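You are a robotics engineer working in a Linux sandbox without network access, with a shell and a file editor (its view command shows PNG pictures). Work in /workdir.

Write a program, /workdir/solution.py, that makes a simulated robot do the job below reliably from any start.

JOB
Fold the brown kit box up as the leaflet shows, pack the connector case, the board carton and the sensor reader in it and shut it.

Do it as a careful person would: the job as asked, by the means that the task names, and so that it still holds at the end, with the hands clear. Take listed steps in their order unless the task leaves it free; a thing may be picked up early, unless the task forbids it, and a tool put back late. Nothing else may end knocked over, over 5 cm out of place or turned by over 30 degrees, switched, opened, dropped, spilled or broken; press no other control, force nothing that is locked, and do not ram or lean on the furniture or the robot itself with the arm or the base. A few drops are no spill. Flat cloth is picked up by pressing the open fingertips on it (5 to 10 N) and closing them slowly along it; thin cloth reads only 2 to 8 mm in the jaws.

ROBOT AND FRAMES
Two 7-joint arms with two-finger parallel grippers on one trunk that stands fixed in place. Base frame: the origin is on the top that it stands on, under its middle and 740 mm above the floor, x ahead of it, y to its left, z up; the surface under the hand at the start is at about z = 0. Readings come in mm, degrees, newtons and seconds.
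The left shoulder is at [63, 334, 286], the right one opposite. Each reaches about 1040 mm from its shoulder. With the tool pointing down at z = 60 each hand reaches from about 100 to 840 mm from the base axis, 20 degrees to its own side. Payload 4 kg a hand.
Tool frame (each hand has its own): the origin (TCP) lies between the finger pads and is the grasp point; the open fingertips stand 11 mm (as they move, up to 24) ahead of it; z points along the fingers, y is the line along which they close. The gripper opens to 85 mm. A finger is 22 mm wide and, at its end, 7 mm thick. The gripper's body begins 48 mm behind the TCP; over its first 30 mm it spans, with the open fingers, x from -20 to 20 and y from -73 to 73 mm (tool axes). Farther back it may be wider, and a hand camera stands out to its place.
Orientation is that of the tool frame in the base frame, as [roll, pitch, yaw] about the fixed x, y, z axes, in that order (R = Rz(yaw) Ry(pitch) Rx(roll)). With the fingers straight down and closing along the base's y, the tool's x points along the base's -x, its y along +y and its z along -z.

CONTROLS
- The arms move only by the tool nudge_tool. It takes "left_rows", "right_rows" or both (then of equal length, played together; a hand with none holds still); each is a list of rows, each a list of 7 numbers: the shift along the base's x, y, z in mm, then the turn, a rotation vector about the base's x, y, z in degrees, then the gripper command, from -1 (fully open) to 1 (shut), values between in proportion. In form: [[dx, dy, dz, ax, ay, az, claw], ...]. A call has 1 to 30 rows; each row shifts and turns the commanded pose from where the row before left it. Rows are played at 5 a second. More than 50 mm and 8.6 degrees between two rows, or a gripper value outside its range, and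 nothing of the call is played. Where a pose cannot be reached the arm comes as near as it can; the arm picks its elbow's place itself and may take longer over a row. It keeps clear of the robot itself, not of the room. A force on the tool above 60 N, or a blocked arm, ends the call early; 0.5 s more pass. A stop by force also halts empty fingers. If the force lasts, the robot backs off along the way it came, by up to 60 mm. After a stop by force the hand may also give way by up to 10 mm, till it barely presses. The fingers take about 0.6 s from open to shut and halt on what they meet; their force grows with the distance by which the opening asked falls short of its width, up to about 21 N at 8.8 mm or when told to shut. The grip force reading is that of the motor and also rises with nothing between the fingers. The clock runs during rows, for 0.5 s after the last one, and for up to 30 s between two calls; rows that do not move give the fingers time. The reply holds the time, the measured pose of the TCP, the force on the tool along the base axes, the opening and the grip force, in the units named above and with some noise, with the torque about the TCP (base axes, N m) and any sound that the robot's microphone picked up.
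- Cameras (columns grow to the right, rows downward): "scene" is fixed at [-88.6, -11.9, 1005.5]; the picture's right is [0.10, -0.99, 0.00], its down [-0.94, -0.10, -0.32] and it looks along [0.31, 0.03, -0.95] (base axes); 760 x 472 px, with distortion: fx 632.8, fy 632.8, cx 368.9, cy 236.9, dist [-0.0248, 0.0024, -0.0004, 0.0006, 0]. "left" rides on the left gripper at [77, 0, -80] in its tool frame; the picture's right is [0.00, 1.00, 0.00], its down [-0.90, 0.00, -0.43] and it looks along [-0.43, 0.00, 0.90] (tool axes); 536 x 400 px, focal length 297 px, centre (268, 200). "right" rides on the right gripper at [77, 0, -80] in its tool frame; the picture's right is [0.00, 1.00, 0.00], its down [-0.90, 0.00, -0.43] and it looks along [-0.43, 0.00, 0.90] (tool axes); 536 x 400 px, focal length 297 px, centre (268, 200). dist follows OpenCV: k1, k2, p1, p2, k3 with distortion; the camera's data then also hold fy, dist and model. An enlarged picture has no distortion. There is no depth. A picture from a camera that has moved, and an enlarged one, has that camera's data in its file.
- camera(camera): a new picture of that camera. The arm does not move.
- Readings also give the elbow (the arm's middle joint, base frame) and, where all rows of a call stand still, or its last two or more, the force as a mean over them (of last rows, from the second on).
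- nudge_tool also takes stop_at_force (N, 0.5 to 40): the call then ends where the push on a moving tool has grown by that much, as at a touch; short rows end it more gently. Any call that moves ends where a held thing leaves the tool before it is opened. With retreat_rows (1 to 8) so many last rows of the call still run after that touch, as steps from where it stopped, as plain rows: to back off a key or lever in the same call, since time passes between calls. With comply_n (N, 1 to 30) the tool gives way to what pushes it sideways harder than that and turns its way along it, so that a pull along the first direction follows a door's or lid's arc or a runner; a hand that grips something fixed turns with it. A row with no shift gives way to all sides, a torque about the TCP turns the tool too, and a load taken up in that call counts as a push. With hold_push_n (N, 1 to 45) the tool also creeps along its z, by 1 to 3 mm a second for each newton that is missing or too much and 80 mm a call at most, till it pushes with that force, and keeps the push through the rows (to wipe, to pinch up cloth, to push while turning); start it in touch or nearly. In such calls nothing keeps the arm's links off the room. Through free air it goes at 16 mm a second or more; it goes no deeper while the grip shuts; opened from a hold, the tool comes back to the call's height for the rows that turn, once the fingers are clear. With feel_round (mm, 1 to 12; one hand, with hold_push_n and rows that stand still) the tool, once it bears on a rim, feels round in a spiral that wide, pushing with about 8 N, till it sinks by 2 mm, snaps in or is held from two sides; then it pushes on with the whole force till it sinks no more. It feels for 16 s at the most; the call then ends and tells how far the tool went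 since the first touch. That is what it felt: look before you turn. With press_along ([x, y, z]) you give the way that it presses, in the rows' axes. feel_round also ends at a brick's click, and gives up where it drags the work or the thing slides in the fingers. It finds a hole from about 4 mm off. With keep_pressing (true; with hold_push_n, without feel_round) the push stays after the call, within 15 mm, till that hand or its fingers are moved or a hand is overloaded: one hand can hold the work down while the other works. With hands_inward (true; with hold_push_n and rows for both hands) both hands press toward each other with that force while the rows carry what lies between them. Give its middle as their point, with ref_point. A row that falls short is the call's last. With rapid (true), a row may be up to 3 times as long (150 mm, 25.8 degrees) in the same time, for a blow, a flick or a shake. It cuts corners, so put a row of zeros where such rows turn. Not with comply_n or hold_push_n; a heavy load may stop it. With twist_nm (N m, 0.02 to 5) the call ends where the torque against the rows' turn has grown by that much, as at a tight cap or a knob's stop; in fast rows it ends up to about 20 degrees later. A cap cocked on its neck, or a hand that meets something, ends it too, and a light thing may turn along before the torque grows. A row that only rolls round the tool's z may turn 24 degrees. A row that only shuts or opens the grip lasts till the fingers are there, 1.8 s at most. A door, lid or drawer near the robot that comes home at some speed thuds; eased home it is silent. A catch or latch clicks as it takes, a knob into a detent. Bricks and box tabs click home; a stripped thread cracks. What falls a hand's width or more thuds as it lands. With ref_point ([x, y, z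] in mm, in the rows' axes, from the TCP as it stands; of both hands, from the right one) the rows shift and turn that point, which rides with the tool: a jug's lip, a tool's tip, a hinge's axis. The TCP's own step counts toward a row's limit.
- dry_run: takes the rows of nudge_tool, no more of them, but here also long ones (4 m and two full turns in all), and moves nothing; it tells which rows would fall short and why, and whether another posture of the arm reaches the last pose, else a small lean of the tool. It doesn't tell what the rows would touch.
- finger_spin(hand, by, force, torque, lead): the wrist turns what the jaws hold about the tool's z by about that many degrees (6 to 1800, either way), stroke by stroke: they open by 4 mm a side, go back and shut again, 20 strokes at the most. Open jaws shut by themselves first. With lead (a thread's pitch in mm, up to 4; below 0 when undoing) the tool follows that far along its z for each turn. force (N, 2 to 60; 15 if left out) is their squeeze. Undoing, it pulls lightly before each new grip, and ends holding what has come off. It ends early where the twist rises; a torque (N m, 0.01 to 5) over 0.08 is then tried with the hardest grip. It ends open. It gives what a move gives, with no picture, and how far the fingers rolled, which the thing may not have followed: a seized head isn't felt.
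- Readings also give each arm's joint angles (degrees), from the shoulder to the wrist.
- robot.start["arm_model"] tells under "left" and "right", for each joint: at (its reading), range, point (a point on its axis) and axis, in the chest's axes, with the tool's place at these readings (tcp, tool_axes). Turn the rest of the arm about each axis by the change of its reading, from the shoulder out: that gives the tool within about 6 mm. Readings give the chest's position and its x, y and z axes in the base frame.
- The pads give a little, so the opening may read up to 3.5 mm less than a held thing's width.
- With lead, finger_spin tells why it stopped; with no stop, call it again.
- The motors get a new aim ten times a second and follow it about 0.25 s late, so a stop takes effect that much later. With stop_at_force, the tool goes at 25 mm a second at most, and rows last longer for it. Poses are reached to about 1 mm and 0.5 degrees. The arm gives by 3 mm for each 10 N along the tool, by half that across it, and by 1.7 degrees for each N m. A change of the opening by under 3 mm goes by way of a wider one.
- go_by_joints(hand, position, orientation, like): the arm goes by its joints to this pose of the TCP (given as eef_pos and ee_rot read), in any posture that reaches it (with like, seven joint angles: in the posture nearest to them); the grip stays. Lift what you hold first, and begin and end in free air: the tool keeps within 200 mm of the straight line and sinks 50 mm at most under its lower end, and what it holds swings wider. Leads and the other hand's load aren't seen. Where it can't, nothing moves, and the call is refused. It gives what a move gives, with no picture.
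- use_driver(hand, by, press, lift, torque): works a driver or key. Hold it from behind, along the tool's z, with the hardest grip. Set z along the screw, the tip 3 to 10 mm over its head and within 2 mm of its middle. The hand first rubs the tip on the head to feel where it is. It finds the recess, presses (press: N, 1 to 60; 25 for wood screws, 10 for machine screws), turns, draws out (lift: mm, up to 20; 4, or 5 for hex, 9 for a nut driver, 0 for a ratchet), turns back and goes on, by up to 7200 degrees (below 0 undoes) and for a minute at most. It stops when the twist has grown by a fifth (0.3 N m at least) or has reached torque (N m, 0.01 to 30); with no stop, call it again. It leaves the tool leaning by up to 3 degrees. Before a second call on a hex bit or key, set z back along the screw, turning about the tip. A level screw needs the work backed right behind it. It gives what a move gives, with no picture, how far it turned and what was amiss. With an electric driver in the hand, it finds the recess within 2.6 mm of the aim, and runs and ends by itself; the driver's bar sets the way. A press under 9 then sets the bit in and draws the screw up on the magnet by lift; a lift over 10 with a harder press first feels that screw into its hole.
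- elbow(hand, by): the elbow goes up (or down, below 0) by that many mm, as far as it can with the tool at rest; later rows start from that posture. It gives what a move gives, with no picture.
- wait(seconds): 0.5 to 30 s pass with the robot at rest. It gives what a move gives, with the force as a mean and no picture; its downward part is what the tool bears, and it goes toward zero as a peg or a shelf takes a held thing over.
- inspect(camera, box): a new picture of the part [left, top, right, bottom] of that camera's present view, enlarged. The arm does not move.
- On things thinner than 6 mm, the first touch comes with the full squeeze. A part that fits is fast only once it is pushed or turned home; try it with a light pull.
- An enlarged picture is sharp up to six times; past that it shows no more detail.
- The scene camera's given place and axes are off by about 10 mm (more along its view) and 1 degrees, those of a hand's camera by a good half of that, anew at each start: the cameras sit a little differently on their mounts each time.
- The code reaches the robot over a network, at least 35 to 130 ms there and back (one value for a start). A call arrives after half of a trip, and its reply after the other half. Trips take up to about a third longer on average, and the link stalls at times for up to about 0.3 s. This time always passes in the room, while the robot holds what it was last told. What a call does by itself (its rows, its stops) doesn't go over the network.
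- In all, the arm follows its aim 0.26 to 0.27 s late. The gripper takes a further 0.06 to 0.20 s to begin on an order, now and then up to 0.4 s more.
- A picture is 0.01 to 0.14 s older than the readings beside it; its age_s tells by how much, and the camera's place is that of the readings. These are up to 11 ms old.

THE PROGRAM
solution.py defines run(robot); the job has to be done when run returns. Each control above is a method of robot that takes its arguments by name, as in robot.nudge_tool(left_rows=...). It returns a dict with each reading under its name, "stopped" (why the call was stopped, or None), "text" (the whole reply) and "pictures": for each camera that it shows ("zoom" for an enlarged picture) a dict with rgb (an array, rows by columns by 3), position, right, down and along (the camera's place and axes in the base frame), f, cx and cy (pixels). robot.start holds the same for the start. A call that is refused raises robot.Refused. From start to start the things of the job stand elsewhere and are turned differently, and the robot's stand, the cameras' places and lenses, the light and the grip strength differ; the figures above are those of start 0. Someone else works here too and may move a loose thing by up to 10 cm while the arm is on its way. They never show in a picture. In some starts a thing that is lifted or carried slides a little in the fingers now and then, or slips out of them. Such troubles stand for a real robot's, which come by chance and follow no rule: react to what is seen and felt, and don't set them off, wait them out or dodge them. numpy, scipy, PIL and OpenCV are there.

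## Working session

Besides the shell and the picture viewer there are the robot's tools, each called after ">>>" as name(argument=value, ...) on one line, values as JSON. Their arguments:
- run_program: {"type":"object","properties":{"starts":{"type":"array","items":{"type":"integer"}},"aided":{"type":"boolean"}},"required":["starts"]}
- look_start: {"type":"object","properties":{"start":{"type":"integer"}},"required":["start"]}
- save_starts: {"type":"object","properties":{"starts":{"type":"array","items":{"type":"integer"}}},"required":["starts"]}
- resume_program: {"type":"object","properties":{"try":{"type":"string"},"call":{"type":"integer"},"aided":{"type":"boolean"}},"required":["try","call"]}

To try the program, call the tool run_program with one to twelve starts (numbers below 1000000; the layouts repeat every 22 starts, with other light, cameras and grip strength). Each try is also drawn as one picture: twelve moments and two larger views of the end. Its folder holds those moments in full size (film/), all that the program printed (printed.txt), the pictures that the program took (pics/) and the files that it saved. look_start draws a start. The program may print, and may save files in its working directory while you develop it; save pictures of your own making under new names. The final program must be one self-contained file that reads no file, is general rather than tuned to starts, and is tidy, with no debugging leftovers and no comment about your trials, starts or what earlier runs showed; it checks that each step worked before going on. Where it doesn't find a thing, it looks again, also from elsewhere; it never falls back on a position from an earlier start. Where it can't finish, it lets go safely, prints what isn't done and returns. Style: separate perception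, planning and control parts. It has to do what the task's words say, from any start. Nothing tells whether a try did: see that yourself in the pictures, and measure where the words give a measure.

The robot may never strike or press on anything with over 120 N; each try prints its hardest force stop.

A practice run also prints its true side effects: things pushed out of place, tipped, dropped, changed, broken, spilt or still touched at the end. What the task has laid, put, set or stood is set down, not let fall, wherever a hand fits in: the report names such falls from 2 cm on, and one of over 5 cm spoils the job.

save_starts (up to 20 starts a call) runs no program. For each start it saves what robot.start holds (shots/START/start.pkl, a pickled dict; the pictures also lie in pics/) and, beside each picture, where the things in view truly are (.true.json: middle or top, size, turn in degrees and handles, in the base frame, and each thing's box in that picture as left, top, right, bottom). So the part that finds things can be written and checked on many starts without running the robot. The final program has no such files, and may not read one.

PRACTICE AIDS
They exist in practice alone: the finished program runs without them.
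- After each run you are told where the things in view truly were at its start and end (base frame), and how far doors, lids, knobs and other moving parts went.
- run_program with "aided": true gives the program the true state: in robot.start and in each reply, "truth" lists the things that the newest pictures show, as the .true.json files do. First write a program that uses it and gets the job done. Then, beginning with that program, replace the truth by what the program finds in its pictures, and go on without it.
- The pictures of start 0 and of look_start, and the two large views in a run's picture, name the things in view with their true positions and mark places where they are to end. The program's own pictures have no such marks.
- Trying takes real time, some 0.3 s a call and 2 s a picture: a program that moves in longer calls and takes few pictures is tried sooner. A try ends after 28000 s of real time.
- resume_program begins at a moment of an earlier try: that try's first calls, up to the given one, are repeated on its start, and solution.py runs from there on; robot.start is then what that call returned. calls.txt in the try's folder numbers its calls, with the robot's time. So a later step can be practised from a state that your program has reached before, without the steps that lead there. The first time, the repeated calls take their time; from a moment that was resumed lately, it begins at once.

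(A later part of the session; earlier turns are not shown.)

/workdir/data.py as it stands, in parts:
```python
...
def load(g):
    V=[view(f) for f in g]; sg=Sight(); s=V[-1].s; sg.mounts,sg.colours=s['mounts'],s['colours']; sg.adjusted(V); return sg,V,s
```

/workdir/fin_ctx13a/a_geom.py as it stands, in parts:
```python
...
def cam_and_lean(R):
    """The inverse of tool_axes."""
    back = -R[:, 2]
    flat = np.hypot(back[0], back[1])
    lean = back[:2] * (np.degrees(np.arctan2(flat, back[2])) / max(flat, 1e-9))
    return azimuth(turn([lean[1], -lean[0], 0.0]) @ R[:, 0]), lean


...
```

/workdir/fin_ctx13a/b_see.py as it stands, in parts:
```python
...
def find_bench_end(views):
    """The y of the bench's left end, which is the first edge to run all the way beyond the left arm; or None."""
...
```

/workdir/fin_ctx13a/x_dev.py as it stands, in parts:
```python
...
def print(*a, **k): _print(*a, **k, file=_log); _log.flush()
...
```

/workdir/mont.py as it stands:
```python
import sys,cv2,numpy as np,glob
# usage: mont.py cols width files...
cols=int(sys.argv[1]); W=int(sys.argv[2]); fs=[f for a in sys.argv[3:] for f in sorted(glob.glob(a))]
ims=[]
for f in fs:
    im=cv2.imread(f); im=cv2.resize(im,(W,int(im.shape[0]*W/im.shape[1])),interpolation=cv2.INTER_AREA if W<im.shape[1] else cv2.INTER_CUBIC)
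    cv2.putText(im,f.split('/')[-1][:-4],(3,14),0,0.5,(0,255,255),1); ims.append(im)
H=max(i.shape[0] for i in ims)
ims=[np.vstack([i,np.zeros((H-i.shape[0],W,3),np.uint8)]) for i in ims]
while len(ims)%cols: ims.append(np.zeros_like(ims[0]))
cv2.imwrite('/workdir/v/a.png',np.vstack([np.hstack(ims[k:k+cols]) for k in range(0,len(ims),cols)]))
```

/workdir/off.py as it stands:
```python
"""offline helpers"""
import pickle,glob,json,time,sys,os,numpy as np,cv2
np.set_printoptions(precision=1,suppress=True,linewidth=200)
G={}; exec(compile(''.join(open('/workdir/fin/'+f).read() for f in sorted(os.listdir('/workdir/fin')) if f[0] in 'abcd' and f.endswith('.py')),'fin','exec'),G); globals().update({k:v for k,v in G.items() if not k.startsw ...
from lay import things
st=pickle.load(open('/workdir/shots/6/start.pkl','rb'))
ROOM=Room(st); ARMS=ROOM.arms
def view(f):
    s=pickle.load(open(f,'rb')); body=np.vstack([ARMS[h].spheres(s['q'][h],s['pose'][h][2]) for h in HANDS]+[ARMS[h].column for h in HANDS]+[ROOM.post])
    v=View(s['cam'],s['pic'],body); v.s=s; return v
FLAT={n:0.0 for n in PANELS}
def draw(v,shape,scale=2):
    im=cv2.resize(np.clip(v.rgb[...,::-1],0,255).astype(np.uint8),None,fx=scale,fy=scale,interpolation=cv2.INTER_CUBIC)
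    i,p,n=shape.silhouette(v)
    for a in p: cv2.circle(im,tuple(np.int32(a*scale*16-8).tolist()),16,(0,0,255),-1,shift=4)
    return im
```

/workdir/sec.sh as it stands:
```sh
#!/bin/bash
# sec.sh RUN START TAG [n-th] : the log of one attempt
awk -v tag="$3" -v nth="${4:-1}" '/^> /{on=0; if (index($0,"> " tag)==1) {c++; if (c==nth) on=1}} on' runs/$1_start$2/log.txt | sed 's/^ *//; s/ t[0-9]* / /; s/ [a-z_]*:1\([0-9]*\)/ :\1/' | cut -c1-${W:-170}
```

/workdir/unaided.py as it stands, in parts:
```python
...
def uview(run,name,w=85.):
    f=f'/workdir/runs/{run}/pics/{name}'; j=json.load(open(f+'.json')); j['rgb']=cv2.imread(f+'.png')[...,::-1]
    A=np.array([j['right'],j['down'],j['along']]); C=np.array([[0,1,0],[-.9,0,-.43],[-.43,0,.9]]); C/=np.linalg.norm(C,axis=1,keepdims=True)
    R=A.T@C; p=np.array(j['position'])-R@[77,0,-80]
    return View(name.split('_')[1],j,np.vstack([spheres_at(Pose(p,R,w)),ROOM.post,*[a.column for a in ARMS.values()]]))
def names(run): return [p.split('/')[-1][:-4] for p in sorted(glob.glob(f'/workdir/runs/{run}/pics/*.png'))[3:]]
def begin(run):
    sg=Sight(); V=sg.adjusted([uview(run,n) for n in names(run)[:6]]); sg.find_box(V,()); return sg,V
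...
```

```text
truly, at the end (base frame, mm): brown kit box middle [239.0, -52.0, 2.0], turned -2.0 degrees; brown kit box inside top [239.0, -50.0, 3.0], turned -2.0 degrees; brown kit box wall top middle [237.0, -106.0, 41.0], turned to 80.7 degrees (shut 90.0, open 0.0); brown kit box lid flap middle [237.0, -97.0, 30.0], turned to 88.1 degrees (shut 90.0, open 0.0); brown kit box front wall middle [237.0, -109.0, 21.0], turned to 89.3 degrees (shut 90.0, open 0.0); brown kit box back wall middle [240.0, 6.0, 21.0], turned to 86.9 degrees (shut 90.0, open 0.0); brown kit box inner wall middle [237.0, -102.0, 22.0], turned to 98.2 degrees (shut 90.0, open 0.0); brown kit box lid middle [239.0, -45.0, 43.0], turned to 90.6 degrees (shut 90.0, open 0.0); brown kit box right front ear middle [290.0, -107.0, 22.0], turned to 89.5 degrees (shut 90.0, open 0.0); brown kit box right back ear middle [295.0, 0.0, 21.0], turned to 89.2 degrees (shut 90.0, open 0.0); brown kit box left lid wing middle [166.0, -46.0, 29.0], turned to 88.4 degrees (shut 90.0, open 0.0); brown kit box right lid wing middle [311.0, -50.0, 29.0], turned to 89.1 degrees (shut 90.0, open 0.0); brown kit box right side middle [316.0, -54.0, 21.0], turned to 88.5 degrees (shut 90.0, open 0.0); brown kit box left side middle [162.0, -50.0, 21.0], turned to 88.5 degrees (shut 90.0, open 0.0); box leaflet middle [485.0, 51.0, 133.0], turned -88.0 degrees
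truly, parts that move: brown kit box lid flap turns from 90 (shut) to 0 (open) degrees: 0 at the start, -0.1 to 107.2 on the way, 88.1 at the end; brown kit box lid turns from 90 (shut) to 0 (open) degrees: -0 at the start, -1 to 90.6 on the way, 90.6 at the end; brown kit box right lid wing turns from 90 (shut) to 0 (open) degrees: 0 at the start, 0 to 166.8 on the way, 89.1 at the end; brown kit box left lid wing turns from 90 (shut) to 0 (open) degrees: 0 at the start, 0 to 164.2 on the way, 88.4 at the end; brown kit box back wall turns from 90 (shut) to 0 (open) degrees: -0 at the start, -0.2 to 90.7 on the way, 86.9 at the end; brown kit box right back ear turns from 90 (shut) to 0 (open) degrees: 0 at the start, -77.3 to 155.4 on the way, 89.2 at the end; brown kit box left back ear turns from 90 (shut) to 0 (open) degrees: 0 at the start, -78.1 to 152.9 on the way, 89.2 at the end; brown kit box right side turns from 90 (shut) to 0 (open) degrees: 0 at the start, 0 to 160.6 on the way, 88.5 at the end
The box is folded, packed and shut.

start 125: the program ran to its end; ended at 1000 s after 456 calls; force stops 0; side effects: none; picture: runs/082_start125/film.png
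truly, at the start (base frame, mm): brown kit box middle [168.0, -56.0, 2.0], turned -78.0 degrees; connector case middle [160.0, 123.0, 9.0], turned 104.0 degrees; brown kit box inside top [169.0, -55.0, 3.0], turned -78.0 degrees; board carton middle [306.0, 220.0, 9.0], turned 128.0 degrees; sensor reader middle [304.0, -218.0, 9.0], turned 88.0 degrees; box leaflet middle [492.0, -4.0, 133.0], turned -84.0 degrees; brown kit box right lid wing middle [332.0, -110.0, 2.0], turned to 0.0 degrees (shut 90.0, open 0.0); brown kit box right back ear middle [261.0, -134.0, 2.0], turned to 0.0 degrees (shut 90.0, open 0.0); brown kit box left lid wing middle [297.0, 59.0, 2.0], turned to 0.0 degrees (shut 90.0, open 0.0); brown kit box lid flap middle [377.0, -13.0, 2.0], turned to -0.0 degrees (shut 90.0, open 0.0); brown kit box right side middle [187.0, -150.0, 2.0], turned to -0.0 degrees (shut 90.0, open 0.0); brown kit box lid middle [312.0, -26.0, 2.0], turned to 0.0 degrees (shut 90.0, open 0.0); brown kit box back wall middle [242.0, -40.0, 2.0], turned to 0.0 degrees (shut 90.0, open 0.0); brown kit box left back ear middle [222.0, 53.0, 2.0], turned to 0.0 degrees (shut 90.0, open 0.0); brown kit box right front ear middle [111.0, -165.0, 2.0], turned to -0.0 degrees (shut 90.0, open 0.0); brown kit box front wall middle [93.0, -71.0, 2.0], turned to -0.0 degrees (shut 90.0, open 0.0)
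truly, at the end (base frame, mm): brown kit box middle [239.0, -50.0, 2.0], turned -2.0 degrees; brown kit box inside top [239.0, -48.0, 3.0], turned -2.0 degrees; brown kit box wall top middle [237.0, -104.0, 41.0], turned to 82.4 degrees (shut 90.0, open 0.0); brown kit box lid flap middle [238.0, -95.0, 30.0], turned to 87.4 degrees (shut 90.0, open 0.0); brown kit box front wall middle [237.0, -107.0, 21.0], turned to 89.2 degrees (shut 90.0, open 0.0); brown kit box back wall middle [240.0, 8.0, 21.0], turned to 86.5 degrees (shut 90.0, open 0.0); brown kit box inner wall middle [238.0, -100.0, 22.0], turned to 96.7 degrees (shut 90.0, open 0.0); brown kit box lid middle [239.0, -43.0, 43.0], turned to 91.1 degrees (shut 90.0, open 0.0); brown kit box right front ear middle [290.0, -105.0, 21.0], turned to 89.5 degrees (shut 90.0, open 0.0); brown kit box right back ear middle [295.0, 2.0, 21.0], turned to 89.2 degrees (shut 90.0, open 0.0); brown kit box left lid wing middle [167.0, -44.0, 29.0], turned to 88.4 degrees (shut 90.0, open 0.0); brown kit box right lid wing middle [311.0, -48.0, 29.0], turned to 88.4 degrees (shut 90.0, open 0.0); brown kit box right side middle [316.0, -52.0, 21.0], turned to 89.2 degrees (shut 90.0, open 0.0); brown kit box left side middle [162.0, -48.0, 21.0], turned to 88.6 degrees (shut 90.0, open 0.0); box leaflet middle [492.0, -4.0, 133.0], turned -84.0 degrees
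truly, parts that move: brown kit box right lid wing turns from 90 (shut) to 0 (open) degrees: 0 at the start, 0 to 165.1 on the way, 88.4 at the end; brown kit box right back ear turns from 90 (shut) to 0 (open) degrees: 0 at the start, -77.5 to 158.9 on the way, 89.2 at the end; brown kit box left lid wing turns from 90 (shut) to 0 (open) degrees: 0 at the start, 0 to 164.1 on the way, 88.4 at the end; brown kit box lid flap turns from 90 (shut) to 0 (open) degrees: -0 at the start, -0.1 to 104.1 on the way, 87.4 at the end; brown kit box right side turns from 90 (shut) to 0 (open) degrees: -0 at the start, -0 to 160.6 on the way, 89.2 at the end; brown kit box lid turns from 90 (shut) to 0 (open) degrees: 0 at the start, 0 to 91.1 on the way, 91.1 at the end; brown kit box back wall turns from 90 (shut) to 0 (open) degrees: 0 at the start, -0.3 to 90.7 on the way, 86.5 at the end; brown kit box left back ear turns from 90 (shut) to 0 (open) degrees: 0 at the start, -71.2 to 151.1 on the way, 89.1 at the end
The box is folded, packed and shut.

start 128: the program ran to its end; ended at 1127 s after 512 calls; force stops 0; side effects: none; picture: runs/082_start128/film.png
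truly, at the start (base frame, mm): brown kit box middle [146.0, 130.0, 2.0], turned -116.0 degrees; connector case middle [254.0, 303.0, 9.0], turned 160.0 degrees; brown kit box inside top [147.0, 129.0, 3.0], turned -116.0 degrees; board carton middle [348.0, 370.0, 9.0], turned 163.0 degrees; sensor reader middle [286.0, -95.0, 9.0], turned 136.0 degrees; box leaflet middle [483.0, 94.0, 133.0], turned -80.0 degrees; brown kit box lid flap middle [338.0, 37.0, 2.0], turned to 0.0 degrees (shut 90.0, open 0.0); brown kit box lid middle [278.0, 66.0, 2.0], turned to -0.0 degrees (shut 90.0, open 0.0); brown kit box right lid wing middle [243.0, -12.0, 2.0], turned to 0.0 degrees (shut 90.0, open 0.0); brown kit box left lid wing middle [318.0, 143.0, 2.0], turned to 0.0 degrees (shut 90.0, open 0.0); brown kit box back wall middle [214.0, 97.0, 2.0], turned to -0.0 degrees (shut 90.0, open 0.0); brown kit box right back ear middle [172.0, 11.0, 2.0], turned to 0.0 degrees (shut 90.0, open 0.0); brown kit box left back ear middle [255.0, 184.0, 2.0], turned to 0.0 degrees (shut 90.0, open 0.0); brown kit box right side middle [104.0, 43.0, 2.0], turned to 0.0 degrees (shut 90.0, open 0.0); brown kit box left side middle [187.0, 217.0, 2.0], turned to 0.0 degrees (shut 90.0, open 0.0); brown kit box front wall middle [77.0, 163.0, 2.0], turned to -0.0 degrees (shut 90.0, open 0.0)
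truly, at the end (base frame, mm): brown kit box middle [240.0, -50.0, 2.0], turned -2.0 degrees; brown kit box inside top [240.0, -48.0, 3.0], turned -2.0 degrees; brown kit box wall top middle [238.0, -103.0, 41.0], turned to 81.3 degrees (shut 90.0, open 0.0); brown kit box lid flap middle [239.0, -95.0, 31.0], turned to 88.0 degrees (shut 90.0, open 0.0); brown kit box back wall middle [242.0, 8.0, 21.0], turned to 86.4 degrees (shut 90.0, open 0.0); brown kit box front wall middle [238.0, -107.0, 21.0], turned to 89.3 degrees (shut 90.0, open 0.0); brown kit box inner wall middle [239.0, -99.0, 22.0], turned to 97.5 degrees (shut 90.0, open 0.0); brown kit box lid middle [240.0, -42.0, 43.0], turned to 90.6 degrees (shut 90.0, open 0.0); brown kit box right front ear middle [291.0, -105.0, 21.0], turned to 89.5 degrees (shut 90.0, open 0.0); brown kit box right back ear middle [296.0, 2.0, 21.0], turned to 89.2 degrees (shut 90.0, open 0.0); brown kit box left lid wing middle [167.0, -43.0, 29.0], turned to 86.7 degrees (shut 90.0, open 0.0); brown kit box right lid wing middle [312.0, -47.0, 29.0], turned to 88.7 degrees (shut 90.0, open 0.0); brown kit box right side middle [317.0, -52.0, 21.0], turned to 89.2 degrees (shut 90.0, open 0.0); brown kit box left side middle [163.0, -48.0, 21.0], turned to 88.6 degrees (shut 90.0, open 0.0); box leaflet middle [485.0, 94.0, 133.0], turned -80.0 degrees
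truly, parts that move: brown kit box lid flap turns from 90 (shut) to 0 (open) degrees: 0 at the start, -0.1 to 120.3 on the way, 88 at the end; brown kit box lid turns from 90 (shut) to 0 (open) degrees: -0 at the start, -0.5 to 90.6 on the way, 90.6 at the end; brown kit box right lid wing turns from 90 (shut) to 0 (open) degrees: 0 at the start, -0.1 to 164.2 on the way, 88.7 at the end; brown kit box left lid wing turns from 90 (shut) to 0 (open) degrees: 0 at the start, 0 to 163 on the way, 86.7 at the end; brown kit box back wall turns from 90 (shut) to 0 (open) degrees: -0 at the start, -0.4 to 90.7 on the way, 86.4 at the end; brown kit box right back ear turns from 90 (shut) to 0 (open) degrees: 0 at the start, -78.2 to 159.3 on the way, 89.2 at the end; brown kit box left back ear turns from 90 (shut) to 0 (open) degrees: 0 at the start, -78.6 to 154.4 on the way, 89.1 at the end; brown kit box right side turns from 90 (shut) to 0 (open) degrees: 0 at the start, 0 to 160.7 on the way, 89.2 at the end
A motion failed: the item slipped out
A motion failed: stopped in row 2 (right hand): the arm was blocked; the commanded pose is now the measured one
A motion failed: stopped in row 2 (right hand): the arm was blocked (forearm on something outside); the commanded pose is now the measured one
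A motion failed: stopped in row 2 (right hand): the arm was blocked; the commanded pose is now the measured one
A motion failed: stopped in row 8 (right hand): the arm was blocked; the commanded pose is now the measured one
The box is folded, packed and shut.

start 129: the program ran to its end; ended at 1016 s after 458 calls; force stops 0; side effects: none; picture: runs/082_start129/film.png
truly, at the start (base frame, mm): brown kit box middle [140.0, -18.0, 2.0], turned -93.0 degrees; connector case middle [161.0, 313.0, 9.0], turned 82.0 degrees; brown kit box inside top [142.0, -18.0, 3.0], turned -93.0 degrees; board carton middle [168.0, 188.0, 9.0], turned -129.0 degrees; sensor reader middle [245.0, -329.0, 9.0], turned 17.0 degrees; box leaflet middle [482.0, -37.0, 133.0], turned -98.0 degrees; brown kit box right lid wing middle [285.0, -112.0, 2.0], turned to 0.0 degrees (shut 90.0, open 0.0); brown kit box lid flap middle [354.0, -29.0, 2.0], turned to 0.0 degrees (shut 90.0, open 0.0); brown kit box lid middle [287.0, -26.0, 2.0], turned to -0.0 degrees (shut 90.0, open 0.0); brown kit box right back ear middle [211.0, -118.0, 2.0], turned to 0.0 degrees (shut 90.0, open 0.0); brown kit box back wall middle [216.0, -22.0, 2.0], turned to -0.0 degrees (shut 90.0, open 0.0); brown kit box left lid wing middle [294.0, 60.0, 2.0], turned to 0.0 degrees (shut 90.0, open 0.0); brown kit box right side middle [135.0, -114.0, 2.0], turned to 0.0 degrees (shut 90.0, open 0.0); brown kit box left back ear middle [220.0, 74.0, 2.0], turned to 0.0 degrees (shut 90.0, open 0.0)
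truly, at the end (base frame, mm): brown kit box middle [241.0, -50.0, 2.0], turned -1.0 degrees; brown kit box inside top [241.0, -48.0, 3.0], turned -1.0 degrees; brown kit box wall top middle [240.0, -104.0, 41.0], turned to 81.6 degrees (shut 90.0, open 0.0); brown kit box lid flap middle [240.0, -95.0, 30.0], turned to 87.8 degrees (shut 90.0, open 0.0); brown kit box front wall middle [240.0, -107.0, 21.0], turned to 89.3 degrees (shut 90.0, open 0.0); brown kit box back wall middle [242.0, 8.0, 21.0], turned to 86.4 degrees (shut 90.0, open 0.0); brown kit box inner wall middle [240.0, -100.0, 22.0], turned to 97.2 degrees (shut 90.0, open 0.0); brown kit box lid middle [241.0, -43.0, 43.0], turned to 90.7 degrees (shut 90.0, open 0.0); brown kit box right front ear middle [293.0, -105.0, 22.0], turned to 89.5 degrees (shut 90.0, open 0.0); brown kit box right back ear middle [297.0, 2.0, 21.0], turned to 89.1 degrees (shut 90.0, open 0.0); brown kit box left lid wing middle [168.0, -44.0, 29.0], turned to 86.7 degrees (shut 90.0, open 0.0); brown kit box right lid wing middle [313.0, -47.0, 29.0], turned to 89.6 degrees (shut 90.0, open 0.0); brown kit box right side middle [318.0, -52.0, 21.0], turned to 88.5 degrees (shut 90.0, open 0.0); brown kit box left side middle [164.0, -48.0, 21.0], turned to 88.5 degrees (shut 90.0, open 0.0); box leaflet middle [482.0, -37.0, 133.0], turned -98.0 degrees
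truly, parts that move: brown kit box right lid wing turns from 90 (shut) to 0 (open) degrees: 0 at the start, -0.1 to 167.4 on the way, 89.6 at the end; brown kit box lid flap turns from 90 (shut) to 0 (open) degrees: 0 at the start, -0.1 to 108.1 on the way, 87.8 at the end; brown kit box lid turns from 90 (shut) to 0 (open) degrees: -0 at the start, -0.1 to 90.7 on the way, 90.7 at the end; brown kit box right back ear turns from 90 (shut) to 0 (open) degrees: 0 at the start, -77.3 to 159.5 on the way, 89.1 at the end; brown kit box back wall turns from 90 (shut) to 0 (open) degrees: -0 at the start, -0.2 to 90.7 on the way, 86.4 at the end; brown kit box left lid wing turns from 90 (shut) to 0 (open) degrees: 0 at the start, 0 to 162.3 on the way, 86.7 at the end; brown kit box right side turns from 90 (shut) to 0 (open) degrees: 0 at the start, 0 to 160.5 on the way, 88.5 at the end; brown kit box left back ear turns from 90 (shut) to 0 (open) degrees: 0 at the start, -76.6 to 153.5 on the way, 89.1 at the end
The box is folded, packed and shut.

start 130: the program ran to its end; ended at 1022 s after 474 calls; force stops 0; side effects: none; picture: runs/082_start130/film.png
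truly, at the start (base frame, mm): brown kit box middle [147.0, 22.0, 2.0], turned -103.0 degrees; connector case middle [313.0, 151.0, 9.0], turned 88.0 degrees; brown kit box inside top [149.0, 22.0, 3.0], turned -103.0 degrees; board carton middle [247.0, 246.0, 9.0], turned 127.0 degrees; sensor reader middle [178.0, -184.0, 9.0], turned 16.0 degrees; box leaflet middle [487.0, 43.0, 133.0], turned -91.0 degrees; brown kit box lid flap middle [356.0, -24.0, 2.0], turned to 0.0 degrees (shut 90.0, open 0.0); brown kit box lid middle [291.0, -10.0, 2.0], turned to -0.0 degrees (shut 90.0, open 0.0); brown kit box right lid wing middle [275.0, -94.0, 2.0], turned to 0.0 degrees (shut 90.0, open 0.0); brown kit box left lid wing middle [312.0, 73.0, 2.0], turned to 0.0 degrees (shut 90.0, open 0.0); brown kit box back wall middle [222.0, 6.0, 2.0], turned to -0.0 degrees (shut 90.0, open 0.0); brown kit box right back ear middle [200.0, -88.0, 2.0], turned to 0.0 degrees (shut 90.0, open 0.0); brown kit box left back ear middle [242.0, 99.0, 2.0], turned to 0.0 degrees (shut 90.0, open 0.0); brown kit box right side middle [126.0, -72.0, 2.0], turned to 0.0 degrees (shut 90.0, open 0.0); brown kit box left side middle [168.0, 116.0, 2.0], turned to 0.0 degrees (shut 90.0, open 0.0); brown kit box front wall middle [73.0, 39.0, 2.0], turned to -0.0 degrees (shut 90.0, open 0.0)
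truly, at the end (base frame, mm): brown kit box inside top [240.0, -46.0, 3.0], turned -2.0 degrees; brown kit box wall top middle [238.0, -102.0, 41.0], turned to 82.0 degrees (shut 90.0, open 0.0); brown kit box lid flap middle [238.0, -93.0, 34.0], turned to 89.0 degrees (shut 90.0, open 0.0); brown kit box front wall middle [238.0, -105.0, 21.0], turned to 89.3 degrees (shut 90.0, open 0.0); brown kit box back wall middle [242.0, 10.0, 21.0], turned to 86.2 degrees (shut 90.0, open 0.0); brown kit box inner wall middle [238.0, -98.0, 22.0], turned to 96.9 degrees (shut 90.0, open 0.0); brown kit box lid middle [240.0, -40.0, 45.0], turned to 88.8 degrees (shut 90.0, open 0.0); brown kit box right front ear middle [291.0, -104.0, 22.0], turned to 89.5 degrees (shut 90.0, open 0.0); brown kit box right back ear middle [297.0, 3.0, 21.0], turned to 89.1 degrees (shut 90.0, open 0.0); brown kit box left lid wing middle [167.0, -41.0, 31.0], turned to 86.7 degrees (shut 90.0, open 0.0); brown kit box right lid wing middle [313.0, -47.0, 31.0], turned to 87.5 degrees (shut 90.0, open 0.0); brown kit box right side middle [317.0, -51.0, 21.0], turned to 88.6 degrees (shut 90.0, open 0.0); brown kit box left side middle [163.0, -45.0, 21.0], turned to 88.6 degrees (shut 90.0, open 0.0); box leaflet middle [487.0, 43.0, 133.0], turned -91.0 degrees
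truly, parts that move: brown kit box lid flap turns from 90 (shut) to 0 (open) degrees: 0 at the start, -0.1 to 121 on the way, 89 at the end; brown kit box lid turns from 90 (shut) to 0 (open) degrees: -0 at the start, -0 to 90.4 on the way, 88.8 at the end; brown kit box right lid wing turns from 90 (shut) to 0 (open) degrees: 0 at the start, -0.1 to 164.6 on the way, 87.5 at the end; brown kit box left lid wing turns from 90 (shut) to 0 (open) degrees: 0 at the start, 0 to 163.7 on the way, 86.7 at the end; brown kit box back wall turns from 90 (shut) to 0 (open) degrees: -0 at the start, -0.3 to 90.7 on the way, 86.2 at the end; brown kit box right back ear turns from 90 (shut) to 0 (open) degrees: 0 at the start, -76.7 to 157.1 on the way, 89.1 at the end; brown kit box left back ear turns from 90 (shut) to 0 (open) degrees: 0 at the start, -78.2 to 151.2 on the way, 89.1 at the end; brown kit box right side turns from 90 (shut) to 0 (open) degrees: 0 at the start, 0 to 160.5 on the way, 88.6 at the end
A motion failed: the edge slipped off the finger
The box is folded, packed and shut.

start 131: the program ran to its end; ended at 997 s after 455 calls; force stops 0; side effects: none; picture: runs/082_start131/film.png
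truly, at the start (base frame, mm): brown kit box middle [151.0, 26.0, 2.0], turned -108.0 degrees; connector case middle [208.0, 262.0, 9.0], turned -3.0 degrees; brown kit box inside top [153.0, 25.0, 3.0], turned -108.0 degrees; board carton middle [322.0, 240.0, 9.0], turned 1.0 degrees; sensor reader middle [128.0, -153.0, 9.0], turned 111.0 degrees; box leaflet middle [481.0, -58.0, 133.0], turned -90.0 degrees; brown kit box lid flap middle [355.0, -41.0, 2.0], turned to 0.0 degrees (shut 90.0, open 0.0); brown kit box lid middle [291.0, -20.0, 2.0], turned to -0.0 degrees (shut 90.0, open 0.0); brown kit box left lid wing middle [320.0, 61.0, 2.0], turned to 0.0 degrees (shut 90.0, open 0.0); brown kit box right lid wing middle [267.0, -102.0, 2.0], turned to 0.0 degrees (shut 90.0, open 0.0); brown kit box back wall middle [224.0, 2.0, 2.0], turned to -0.0 degrees (shut 90.0, open 0.0); brown kit box left back ear middle [253.0, 94.0, 2.0], turned to 0.0 degrees (shut 90.0, open 0.0); brown kit box right back ear middle [193.0, -89.0, 2.0], turned to 0.0 degrees (shut 90.0, open 0.0); brown kit box left side middle [181.0, 117.0, 2.0], turned to 0.0 degrees (shut 90.0, open 0.0); brown kit box right side middle [122.0, -66.0, 2.0], turned to 0.0 degrees (shut 90.0, open 0.0); brown kit box front wall middle [79.0, 50.0, 2.0], turned to -0.0 degrees (shut 90.0, open 0.0)
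truly, at the end (base frame, mm): brown kit box middle [242.0, -50.0, 2.0], turned -1.0 degrees; brown kit box inside top [242.0, -48.0, 3.0], turned -1.0 degrees; brown kit box wall top middle [241.0, -103.0, 41.0], turned to 83.8 degrees (shut 90.0, open 0.0); brown kit box lid flap middle [241.0, -95.0, 30.0], turned to 87.8 degrees (shut 90.0, open 0.0); brown kit box front wall middle [241.0, -107.0, 21.0], turned to 89.2 degrees (shut 90.0, open 0.0); brown kit box back wall middle [242.0, 8.0, 21.0], turned to 86.4 degrees (shut 90.0, open 0.0); brown kit box inner wall middle [241.0, -100.0, 22.0], turned to 95.1 degrees (shut 90.0, open 0.0); brown kit box lid middle [242.0, -42.0, 43.0], turned to 90.7 degrees (shut 90.0, open 0.0); brown kit box right front ear middle [294.0, -104.0, 21.0], turned to 89.5 degrees (shut 90.0, open 0.0); brown kit box right back ear middle [297.0, 3.0, 21.0], turned to 89.2 degrees (shut 90.0, open 0.0); brown kit box left lid wing middle [169.0, -45.0, 29.0], turned to 89.1 degrees (shut 90.0, open 0.0); brown kit box right lid wing middle [314.0, -46.0, 29.0], turned to 88.2 degrees (shut 90.0, open 0.0); brown kit box right side middle [318.0, -51.0, 21.0], turned to 89.3 degrees (shut 90.0, open 0.0); brown kit box left side middle [165.0, -49.0, 21.0], turned to 88.6 degrees (shut 90.0, open 0.0); box leaflet middle [481.0, -58.0, 133.0], turned -90.0 degrees
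truly, parts that move: brown kit box lid flap turns from 90 (shut) to 0 (open) degrees: 0 at the start, -0.1 to 110.8 on the way, 87.8 at the end; brown kit box lid turns from 90 (shut) to 0 (open) degrees: -0 at the start, -0 to 90.7 on the way, 90.7 at the end; brown kit box left lid wing turns from 90 (shut) to 0 (open) degrees: 0 at the start, -0.1 to 165.4 on the way, 89.1 at the end; brown kit box right lid wing turns from 90 (shut) to 0 (open) degrees: 0 at the start, -0.1 to 164.6 on the way, 88.2 at the end; brown kit box back wall turns from 90 (shut) to 0 (open) degrees: -0 at the start, -0.2 to 90.7 on the way, 86.4 at the end; brown kit box left back ear turns from 90 (shut) to 0 (open) degrees: 0 at the start, -78.2 to 154.3 on the way, 89.1 at the end; brown kit box right back ear turns from 90 (shut) to 0 (open) degrees: 0 at the start, -77.5 to 157.6 on the way, 89.2 at the end; brown kit box left side turns from 90 (shut) to 0 (open) degrees: 0 at the start, 0 to 160.7 on the way, 88.6 at the end
The box is folded, packed and shut.
```

```bash
cd /workdir
cat unaided.py; ls runs/082_start128 runs/082_start128/pics | head -20; ls runs/082_start128/pics | wc -l; awk '{printf "%s:%s%s ", $1, $2, substr($4,1,1)}' runs/082_start128/calls.txt | fold -w 220
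```

```text
"""views from an unaided run's saved pictures"""
from off import *
def uview(run,name,w=85.):
    f=f'/workdir/runs/{run}/pics/{name}'; j=json.load(open(f+'.json')); j['rgb']=cv2.imread(f+'.png')[...,::-1]
    A=np.array([j['right'],j['down'],j['along']]); C=np.array([[0,1,0],[-.9,0,-.43],[-.43,0,.9]]); C/=np.linalg.norm(C,axis=1,keepdims=True)
    R=A.T@C; p=np.array(j['position'])-R@[77,0,-80]
    return View(name.split('_')[1],j,np.vstack([spheres_at(Pose(p,R,w)),ROOM.post,*[a.column for a in ARMS.values()]]))
def names(run): return [p.split('/')[-1][:-4] for p in sorted(glob.glob(f'/workdir/runs/{run}/pics/*.png'))[3:]]
def begin(run):
    sg=Sight(); V=sg.adjusted([uview(run,n) for n in names(run)[:6]]); sg.find_box(V,()); return sg,V
SHAPE={**FLAT,**{n:88. for n in PANELS if 'ear' in n or 'side' in n or 'wing' in n},'front wall':89.,'wall top':82.,'inner wall':97.,'flap':55.,'back wall':40.,'lid':2.}
runs/082_start128:
calls.txt
film
film.png
pics
printed.txt
solution.py

runs/082_start128/pics:
000_left.json
000_left.png
000_right.json
000_right.png
000_scene.json
000_scene.png
006_left.json
006_left.png
007_right.json
007_right.png
013_left.json
262
1:1.4n 2:16.6g 3:18.2g 4:19.3n 5:19.4c 6:19.6c 7:25.5g 8:31.2g 9:32.3n 10:32.4c 11:32.5c 12:38.1g 13:43.4g 14:44.4n 15:44.5c 16:44.7c 17:60.3g 18:62.3g 19:63.7n 20:66.4n 21:66.5c 22:68.9n 23:70.7n 24:73.6n 25:75.4n 26:77
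.0n 27:78.5n 28:78.6c 29:95.5g 30:97.7g 31:99.2n 32:101.8n 33:101.9c 34:104.3n 35:106.2n 36:108.8n 37:109.6n 38:112.6n 39:113.7n 40:114.9n 41:115.0c 42:115.2c 43:116.3n 44:117.7n 45:117.8c 46:118.0c 47:119.0n 48:120.7n 4
9:120.9c 50:121.0c 51:135.8g 52:138.1g 53:145.0g 54:146.4n 55:149.1n 56:149.2c 57:151.6n 58:153.5n 59:156.6n 60:158.3n 61:160.0n 62:161.4n 63:161.5c 64:166.0g 65:172.4g 66:174.8g 67:176.2n 68:178.9n 69:179.0c 70:181.4n 7
1:183.3n 72:184.8n 73:186.4n 74:188.1n 75:189.5n 76:189.6c 77:196.7g 78:199.7g 79:201.3n 80:201.4c 81:201.5c 82:203.1n 83:203.2c 84:203.3c 85:204.7n 86:206.5n 87:213.2n 88:214.4n 89:215.7n 90:216.9n 91:217.8n 92:221.1g 9
3:225.3g 94:226.4n 95:226.5c 96:226.6c 97:237.9g 98:240.1g 99:241.2n 100:241.3c 101:241.4c 102:243.0n 103:243.1c 104:243.2c 105:245.1n 106:246.7n 107:248.2n 108:249.2n 109:250.2n 110:252.8n 111:255.3n 112:258.7n 113:259.
8n 114:261.0n 115:264.0n 116:265.2n 117:266.1n 118:268.9g 119:271.1g 120:272.2n 121:272.3c 122:272.4c 123:289.4g 124:302.2g 125:303.3n 126:303.4c 127:303.5c 128:305.1n 129:305.3c 130:305.4c 131:307.4n 132:309.1n 133:310.
5n 134:313.0n 135:315.4n 136:318.9n 137:319.9n 138:320.9n 139:323.6n 140:324.8n 141:327.2n 142:327.4c 143:327.5c 144:342.0g 145:345.4g 146:346.4n 147:346.5c 148:346.7c 149:348.3n 150:348.4c 151:348.5c 152:350.3n 153:351.
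9n 154:354.6n 155:358.3n 156:360.6n 157:361.8n 158:362.7n 159:379.4g 160:381.3g 161:382.4n 162:382.5c 163:382.6c 164:391.0g 165:397.0g 166:398.0n 167:398.1c 168:398.3c 169:399.9n 170:400.0c 171:400.1c 172:401.9n 173:403.
5n 174:406.2n 175:410.0n 176:412.2n 177:413.4n 178:414.4n 179:417.4g 180:419.6g 181:420.7n 182:420.8c 183:420.9c 184:428.9g 185:437.1g 186:438.1n 187:438.2c 188:438.4c 189:440.0n 190:440.1c 191:440.2c 192:442.0n 193:443.
6n 194:446.1n 195:449.3n 196:451.5n 197:452.7n 198:453.7n 199:457.2g 200:459.4g 201:460.4n 202:460.5c 203:460.6c 204:469.1g 205:474.1g 206:475.1n 207:475.2c 208:475.3c 209:477.0n 210:477.1c 211:477.2c 212:479.0n 213:480.
6n 214:483.2n 215:486.8n 216:489.0n 217:490.3n 218:491.2n 219:493.1g 220:495.3g 221:496.4n 222:496.5c 223:496.6c 224:505.1g 225:507.2g 226:508.2n 227:508.4c 228:508.5c 229:510.1n 230:510.2c 231:510.3c 232:512.1n 233:513.
7n 234:515.4n 235:516.6n 236:517.8n 237:518.7n 238:520.9g 239:523.1g 240:524.1n 241:524.2c 242:524.4c 243:531.2g 244:534.2g 245:535.5n 246:535.6c 247:535.7c 248:537.3n 249:537.4c 250:537.5c 251:539.3n 252:540.9n 253:542.
5n 254:543.8n 255:545.0n 256:545.9n 257:549.2g 258:551.4g 259:552.4n 260:552.5c 261:552.6c 262:564.6g 263:568.5g 264:569.6n 265:569.7c 266:569.8c 267:571.4n 268:571.5c 269:571.6c 270:573.6n 271:575.3n 272:576.7n 273:580.
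6n 274:581.8n 275:583.9n 276:585.0n 277:588.0n 278:589.2n 279:592.2g 280:594.9g 281:595.9n 282:596.0c 283:596.1c 284:612.9g 285:615.0g 286:618.3g 287:619.4n 288:619.5c 289:619.6c 290:621.4n 291:621.6c 292:621.7c 293:623.
7n 294:625.3n 295:629.1n 296:632.2n 297:633.6n 298:635.4n 299:636.3n 300:638.4n 301:639.7n 302:640.6n 303:642.0n 304:643.8n 305:645.1n 306:646.9n 307:649.8n 308:651.4n 309:652.6n 310:653.6n 311:656.5g 312:659.8g 313:660.
9n 314:661.0c 315:661.1c 316:679.5g 317:681.2n 318:683.0n 319:683.1c 320:684.7n 321:686.2n 322:687.5n 323:689.1n 324:690.4n 325:692.5g 326:694.3g 327:695.3n 328:695.4c 329:695.5c 330:709.4g 331:713.2g 332:714.8n 333:714.
9c 334:715.0c 335:716.6n 336:716.7c 337:716.8c 338:718.6n 339:720.2n 340:721.7n 341:722.7n 342:723.7n 343:726.4n 344:728.8n 345:732.1n 346:732.9n 347:735.7n 348:737.0n 349:737.9n 350:740.1g 351:743.1g 352:744.1n 353:744.
2c 354:744.4c 355:753.5g 356:767.0g 357:768.0n 358:768.1c 359:768.2c 360:769.8n 361:769.9c 362:770.0c 363:771.8n 364:773.5n 365:774.9n 366:775.9n 367:778.6n 368:781.0n 369:783.1n 370:784.1n 371:785.1n 372:787.8n 373:789.
0n 374:789.9n 375:791.9g 376:793.8g 377:794.8n 378:795.0c 379:795.1c 380:810.6g 381:813.2g 382:814.2n 383:814.3c 384:814.5c 385:816.1n 386:816.2c 387:816.3c 388:818.1n 389:819.7n 390:821.1n 391:822.2n 392:824.6n 393:827.
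1n 394:830.3n 395:833.3n 396:834.6n 397:835.5n 398:838.6g 399:841.1g 400:842.1n 401:842.2c 402:842.4c 403:850.9g 404:862.3g 405:863.3n 406:863.5c 407:863.6c 408:865.3n 409:865.4c 410:865.5c 411:867.1n 412:868.8n 413:870.
2n 414:873.7n 415:876.2n 416:878.2n 417:884.1n 418:887.1n 419:888.5n 420:889.9n 421:891.9g 422:895.2g 423:896.2n 424:896.3c 425:896.4c 426:911.4g 427:913.9g 428:915.2n 429:917.8n 430:918.0c 431:920.5n 432:922.3n 433:929.
0n 434:930.8n 435:934.1n 436:935.9n 437:937.4n 438:937.5c 439:940.0n 440:943.5g 441:945.2g 442:946.2n 443:946.4c 444:946.5c 445:954.8g 446:956.6g 447:957.8n 448:960.5n 449:960.6c 450:963.0n 451:964.7n 452:971.5n 453:973.
6n 454:976.9n 455:978.7n 456:980.1n 457:980.5c 458:984.3n 459:986.8g 460:988.6g 461:989.6n 462:989.7c 463:989.9c 464:1026.2g 465:1032.9g 466:1034.1n 467:1036.8n 468:1036.9c 469:1039.4n 470:1041.0n 471:1045.9n 472:1052.8n
 473:1054.4n 474:1055.8n 475:1056.0c 476:1061.3g 477:1063.6g 478:1064.6n 479:1064.7c 480:1064.8c 481:1076.9g 482:1081.5g 483:1082.8n 484:1082.9c 485:1083.0c 486:1084.8n 487:1086.1n 488:1087.7n 489:1091.5n 490:1094.6n 491
:1095.8n 492:1098.2n 493:1099.3n 494:1100.5n 495:1101.8n 496:1103.0n 497:1104.2n 498:1105.5n 499:1106.3n 500:1107.7n 501:1109.0n 502:1110.6n 503:1112.4n 504:1113.9n 505:1115.3n 506:1116.6n 507:1118.3g 508:1123.0g 509:112
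5.2g 510:1126.3n 511:1126.4c 512:1126.5c 
```

View /workdir/runs/082_start128/film.png

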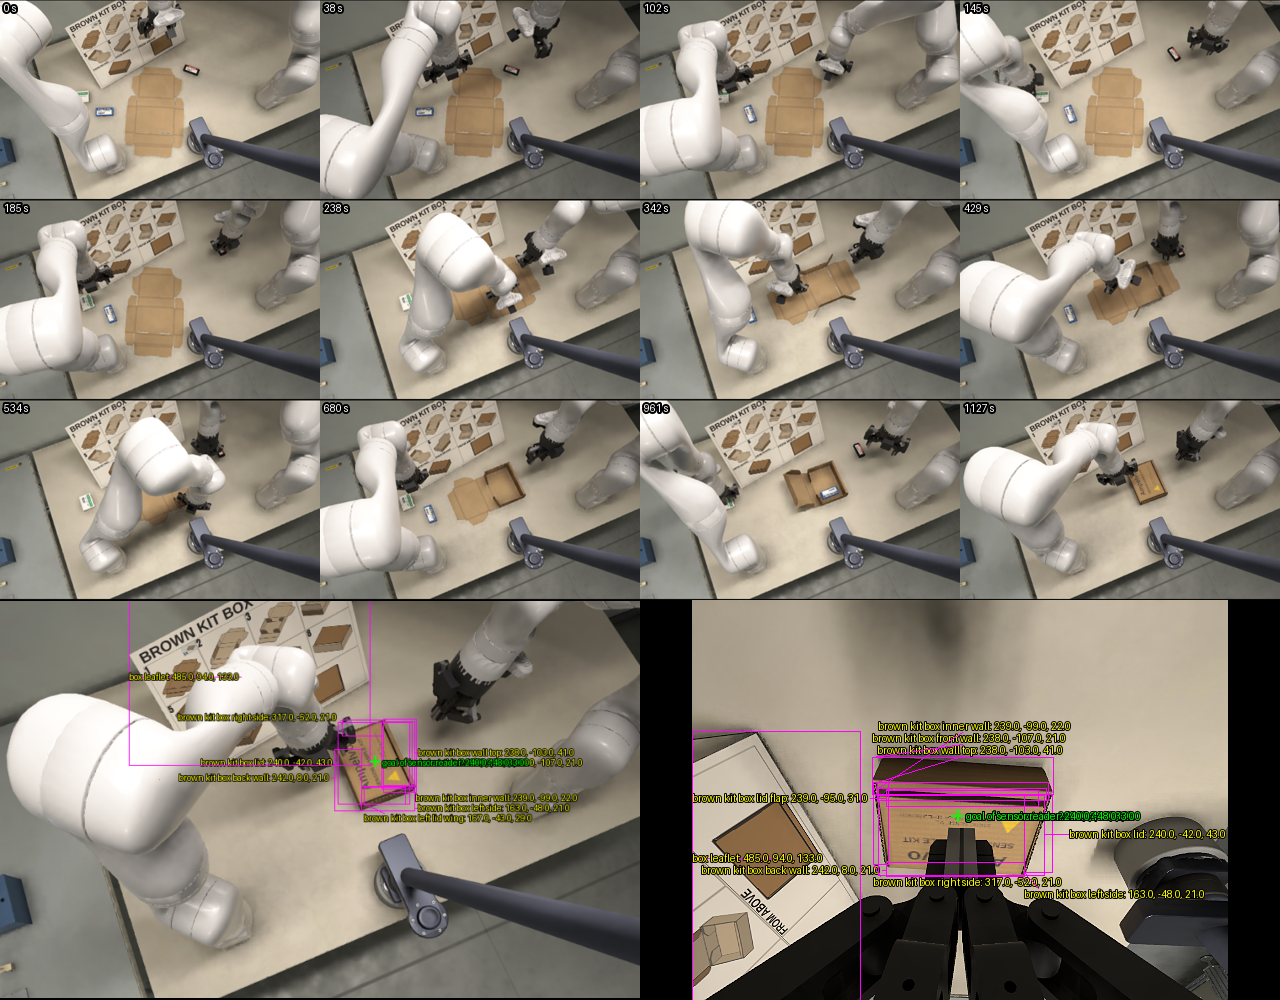

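```bash
cd /workdir && cat > t_where.py <<'E'
import sys,json,glob,numpy as np
from off import *
run=sys.argv[1]; lo,hi=int(sys.argv[2]),int(sys.argv[3]); hand=sys.argv[4]
out=[]
for f in sorted(glob.glob(f'runs/{run}/pics/*_{hand}.json')):
    n=int(f.split('/')[-1][:3])
    if not lo<=n<=hi: continue
    j=json.load(open(f)); A=np.array([j['right'],j['down'],j['along']]); C=np.array([[0,1,0],[-.9,0,-.43],[-.43,0,.9]]); C/=np.linalg.norm(C,axis=1,keepdims=True)
    R=A.T@C; p=np.array(j['position'])-R@[77,0,-80]; cam,lean=cam_and_lean(R)
    out.append('%d:(%d %d %d c%d l%d,%d)'%(n,*p,cam,*lean))
print(' '.join(out))
E
python3 t_where.py 082_start128 0 600 right; ls runs/082_start128/film
```

```text
0:(375 16 254 c-179 l0,0) 7:(250 -109 288 c-179 l7,0) 14:(250 -109 288 c90 l0,0) 21:(249 -109 289 c0 l0,0) 43:(284 -93 44 c136 l-2,2) 54:(315 -244 103 c90 l1,4) 58:(294 -246 117 c91 l3,5) 62:(283 -246 138 c93 l4,5) 86:(314 -216 50 c8 l-3,0) 94:(323 -243 89 c0 l-4,0) 100:(237 -48 77 c64 l0,0) 103:(236 -47 31 c64 l0,0) 117:(232 -99 178 c-179 l-1,-12) 123:(368 -51 78 c-179 l2,0) 126:(368 -51 29 c-179 l2,0) 146:(234 -146 178 c-179 l-1,-13) 152:(100 -64 78 c0 l0,0) 156:(99 -64 27 c0 l0,0) 170:(231 -146 180 c0 l1,-13) 176:(350 -103 77 c-44 l0,0) 179:(351 -103 31 c-44 l0,0) 193:(235 -149 178 c-43 l0,-13) 197:(293 -153 80 c-44 l14,0) 201:(292 -153 34 c-44 l14,0) 214:(236 -148 179 c-44 l0,-12) 219:(293 -153 79 c-43 l15,0) 223:(293 -153 35 c-43 l15,0) 236:(235 -149 178 c-44 l0,-13) 240:(294 -153 80 c-43 l15,0) 245:(295 -153 35 c-43 l15,0) 257:(236 -149 179 c-43 l0,-12) 262:(294 -152 81 c-43 l14,0) 266:(295 -152 34 c-43 l15,0) 277:(236 -148 178 c-43 l0,-13) 282:(294 -153 81 c-43 l14,0) 286:(293 -153 34 c-43 l14,0) 297:(235 -149 178 c-43 l1,-13) 303:(328 -157 78 c1 l0,0) 306:(328 -155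 28 c1 l0,0) 321:(235 -150 178 c2 l1,-13) 327:(267 -203 102 c1 l15,0) 330:(268 -202 36 c1 l15,0) 354:(234 -149 178 c1 l1,-12) 359:(238 -87 81 c0 l5,0) 369:(239 -122 179 c0 l1,-12) 373:(191 60 80 c0 l-8,-7) 378:(192 60 34 c0 l-8,-7) 395:(239 -45 178 c0 l1,-12) 400:(209 55 80 c-44 l0,-10) 404:(208 54 34 c-44 l0,-10) 421:(239 -45 179 c-44 l0,-12) 426:(290 90 80 c-44 l15,0) 430:(289 90 35 c-44 l15,0) 445:(239 -45 179 c-44 l0,-13) 450:(244 -59 81 c-90 l12,-24) 454:(245 -58 34 c-90 l12,-24) 469:(239 -164 178 c-90 l0,-13) 489:(239 -164 178 c-44 l0,-12) 509:(237 -164 179 c-44 l0,-13) 515:(323 -240 46 c88 l0,13) 522:(237 -42 84 c0 l13,0) 527:(240 -164 178 c0 l1,-12) 532:(244 -113 87 c-88 l13,-19) 560:(240 -164 179 c-87 l0,-12)
00_0s.png
01_38s.png
02_102s.png
03_145s.png
04_185s.png
05_238s.png
06_342s.png
07_429s.png
08_534s.png
09_680s.png
10_961s.png
11_1127s.png
```

```bash
cd /workdir && cat > t_pat.py <<'E'
import sys,re
for run in sys.argv[1:]:
    L=[l.split() for l in open(f'runs/{run}/calls.txt') if l[0].isdigit()]
    s=''.join(l[3][0] for l in L)
    print(run,' '.join('%d:%d'%(m.start()+1,len(m.group())) for m in re.finditer('n{4,}',s)))
E
python3 t_pat.py 082_start128 082_start121 082_start130 082_start123 082_start118; python3 t_where.py 082_start121 470 600 right
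```

```text
082_start128 22:6 34:7 57:6 70:6 85:7 105:13 131:11 152:7 172:7 192:7 212:7 232:6 251:6 270:9 293:18 320:5 338:12 363:12 388:10 411:10 431:7 450:7 469:6 486:21
082_start121 22:6 34:6 49:7 69:12 94:11 115:7 135:7 155:7 175:7 195:6 214:6 233:22 264:6 280:12 305:11 326:9 348:10 368:7 385:7 404:7 422:21
082_start130 23:6 33:6 45:6 60:7 80:9 100:12 125:11 146:7 166:7 186:7 206:7 224:6 240:6 259:22 290:5 308:11 332:12 354:9 376:10 396:7 413:7 432:6 449:21
082_start123 22:6 34:6 46:6 83:7 103:12 128:12 150:7 170:7 190:7 210:7 228:6 244:6 263:7 283:21 313:6 329:11 353:10 373:10 396:10 416:7 435:7 454:6 471:7 487:21
082_start118 44:6 56:6 82:7 98:6 117:12 142:12 164:7 184:7 204:7 224:7 242:6 258:6 277:22 308:5 326:11 350:10 370:10 393:10 413:7 432:7 448:6 465:21
493:(237 -163 179 c-88 l0,-13)
```

```bash
cd /workdir && cat > t_end.py <<'E'
from unaided import *
def full(run,name):
    v=uview(run,name); j=json.load(open(f'/workdir/runs/{run}/pics/{name}.json')); return v
for run in sys.argv[1:]:
    sg,V=begin(run); n=int(run.split('start')[1])
    print(run,n%22,find_bench_end(V),names(run)[:6])
E
python3 t_end.py 082_start128 082_start129 075_start111 075_start114 075_start117 075_start126; python3 mont.py 3 536 runs/082_start128/pics/0{06,13,20}_left.png
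```

```text
082_start128 18 510.0 ['006_left', '007_right', '013_left', '014_right', '020_left', '021_right']
082_start129 19 410.0 ['006_left', '007_right', '013_left', '014_right', '020_left', '021_right']
075_start111 1 508.0 ['006_left', '007_right', '013_left', '014_right', '020_left', '021_right']
075_start114 4 508.0 ['006_left', '007_right', '013_left', '014_right', '020_left', '021_right']
075_start117 7 510.0 ['006_left', '007_right', '013_left', '014_right', '020_left', '021_right']
075_start126 16 508.0 ['006_left', '007_right', '013_left', '014_right', '020_left', '021_right']
```

View /workdir/v/a.png

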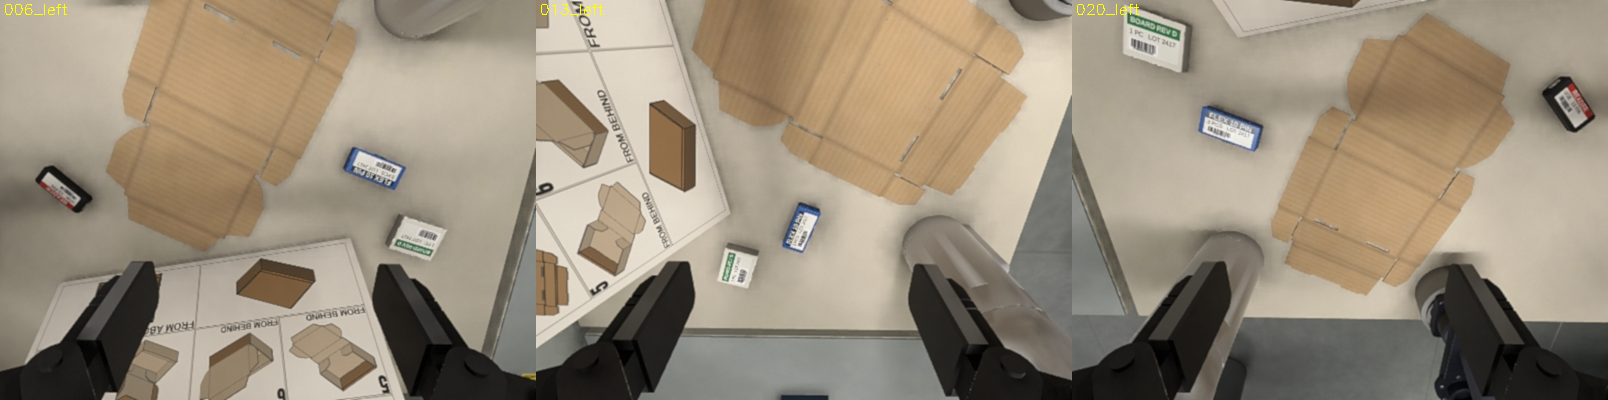

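```bash
cd /workdir && cat > exp/probe.py <<'E'
def run(robot):
    s = robot.start
    print({k: s[k] for k in ('right_joint angles', 'right_eef_pos', 'right_elbow', 'right_ft_force', 'stopped')})
E
cp exp/probe.py solution.py; grep -n "!" runs/073_start18/log.txt | head -20; ./sec.sh 073 18 roll | cut -c1-150 | head -20
```

```text
254:  ! roll_front raise_front:1423 -0.5 r-lamp | 14 rj4
> roll_front #246 real 1034
#247 :293 J 
#248 :293 J 
#249 :293 l F1 0 0 w0 z58.6 r F1 0 0 w0 z55.3 
see still n104 s0.83 d0.5
#252 :294 l F1 1 0 w0 z11.9 r F0 0 0 w0 z5.3 
see still n50 s0.77 d1.3
#255 :299 l F-3 5 45 w0 z4.0 r F0 0 0 w0 z-0.1 box=(234 -32 1 y1)
#256 :300 l F-3 6 40 w0 z4.0 
#257 :418 l F-1 5 40 w0 z4.0 r F10 -2 1 w0 z0.9 FW=1
#258 :419 l F-3 2 40 w0 z3.9 r F10 -2 -4 w0 z66.8 FW=80 WT=4 IW=2 fs=86 ffe=88 nfe=88 box=(233 -33 1 y0)
#259 :422 l F-3 3 40 w0 z3.9 r F-1 1 0 w0 z59.0 FW=37 WT=1 IW=1 ffe=86 nfe=86
! roll_front :423 -0.5 r-lamp | 14 rj4
#260 :423 l F-3 3 39 w0 z3.9 r F-1 0 0 w43 z17.0 
#261 :427 l F-3 3 40 w0 z3.9 r F1 -1 1 w42 z69.4 FW=90 WT=6 IW=5 ffe=90 nfe=90
#262 :428 l F-3 3 40 w0 z3.9 r F2 0 4 w44 z45.2 FW=91 WT=69 IW=13 fs=88 ns=88
#263 :446 l F-2 4 40 w0 z3.9 r F0 -1 4 w44 z34.1 WT=92 IW=12 fs=89 ns=89
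#264 :449 l F-3 3 40 w0 z3.9 r F-2 0 2 w30 z28.0 WT=98 IW=23 fs=90 ns=90 stopped in row 5 (right hand): the held thing left the tool
#265 :449 l F-4 2 40 w0 z3.9 r F1 1 6 w29 z26.8 IW=26
#266 :449 l F-3 3 39 w0 z3.9 r F2 3 2 w26 z17.8 FW=90 IW=44
```

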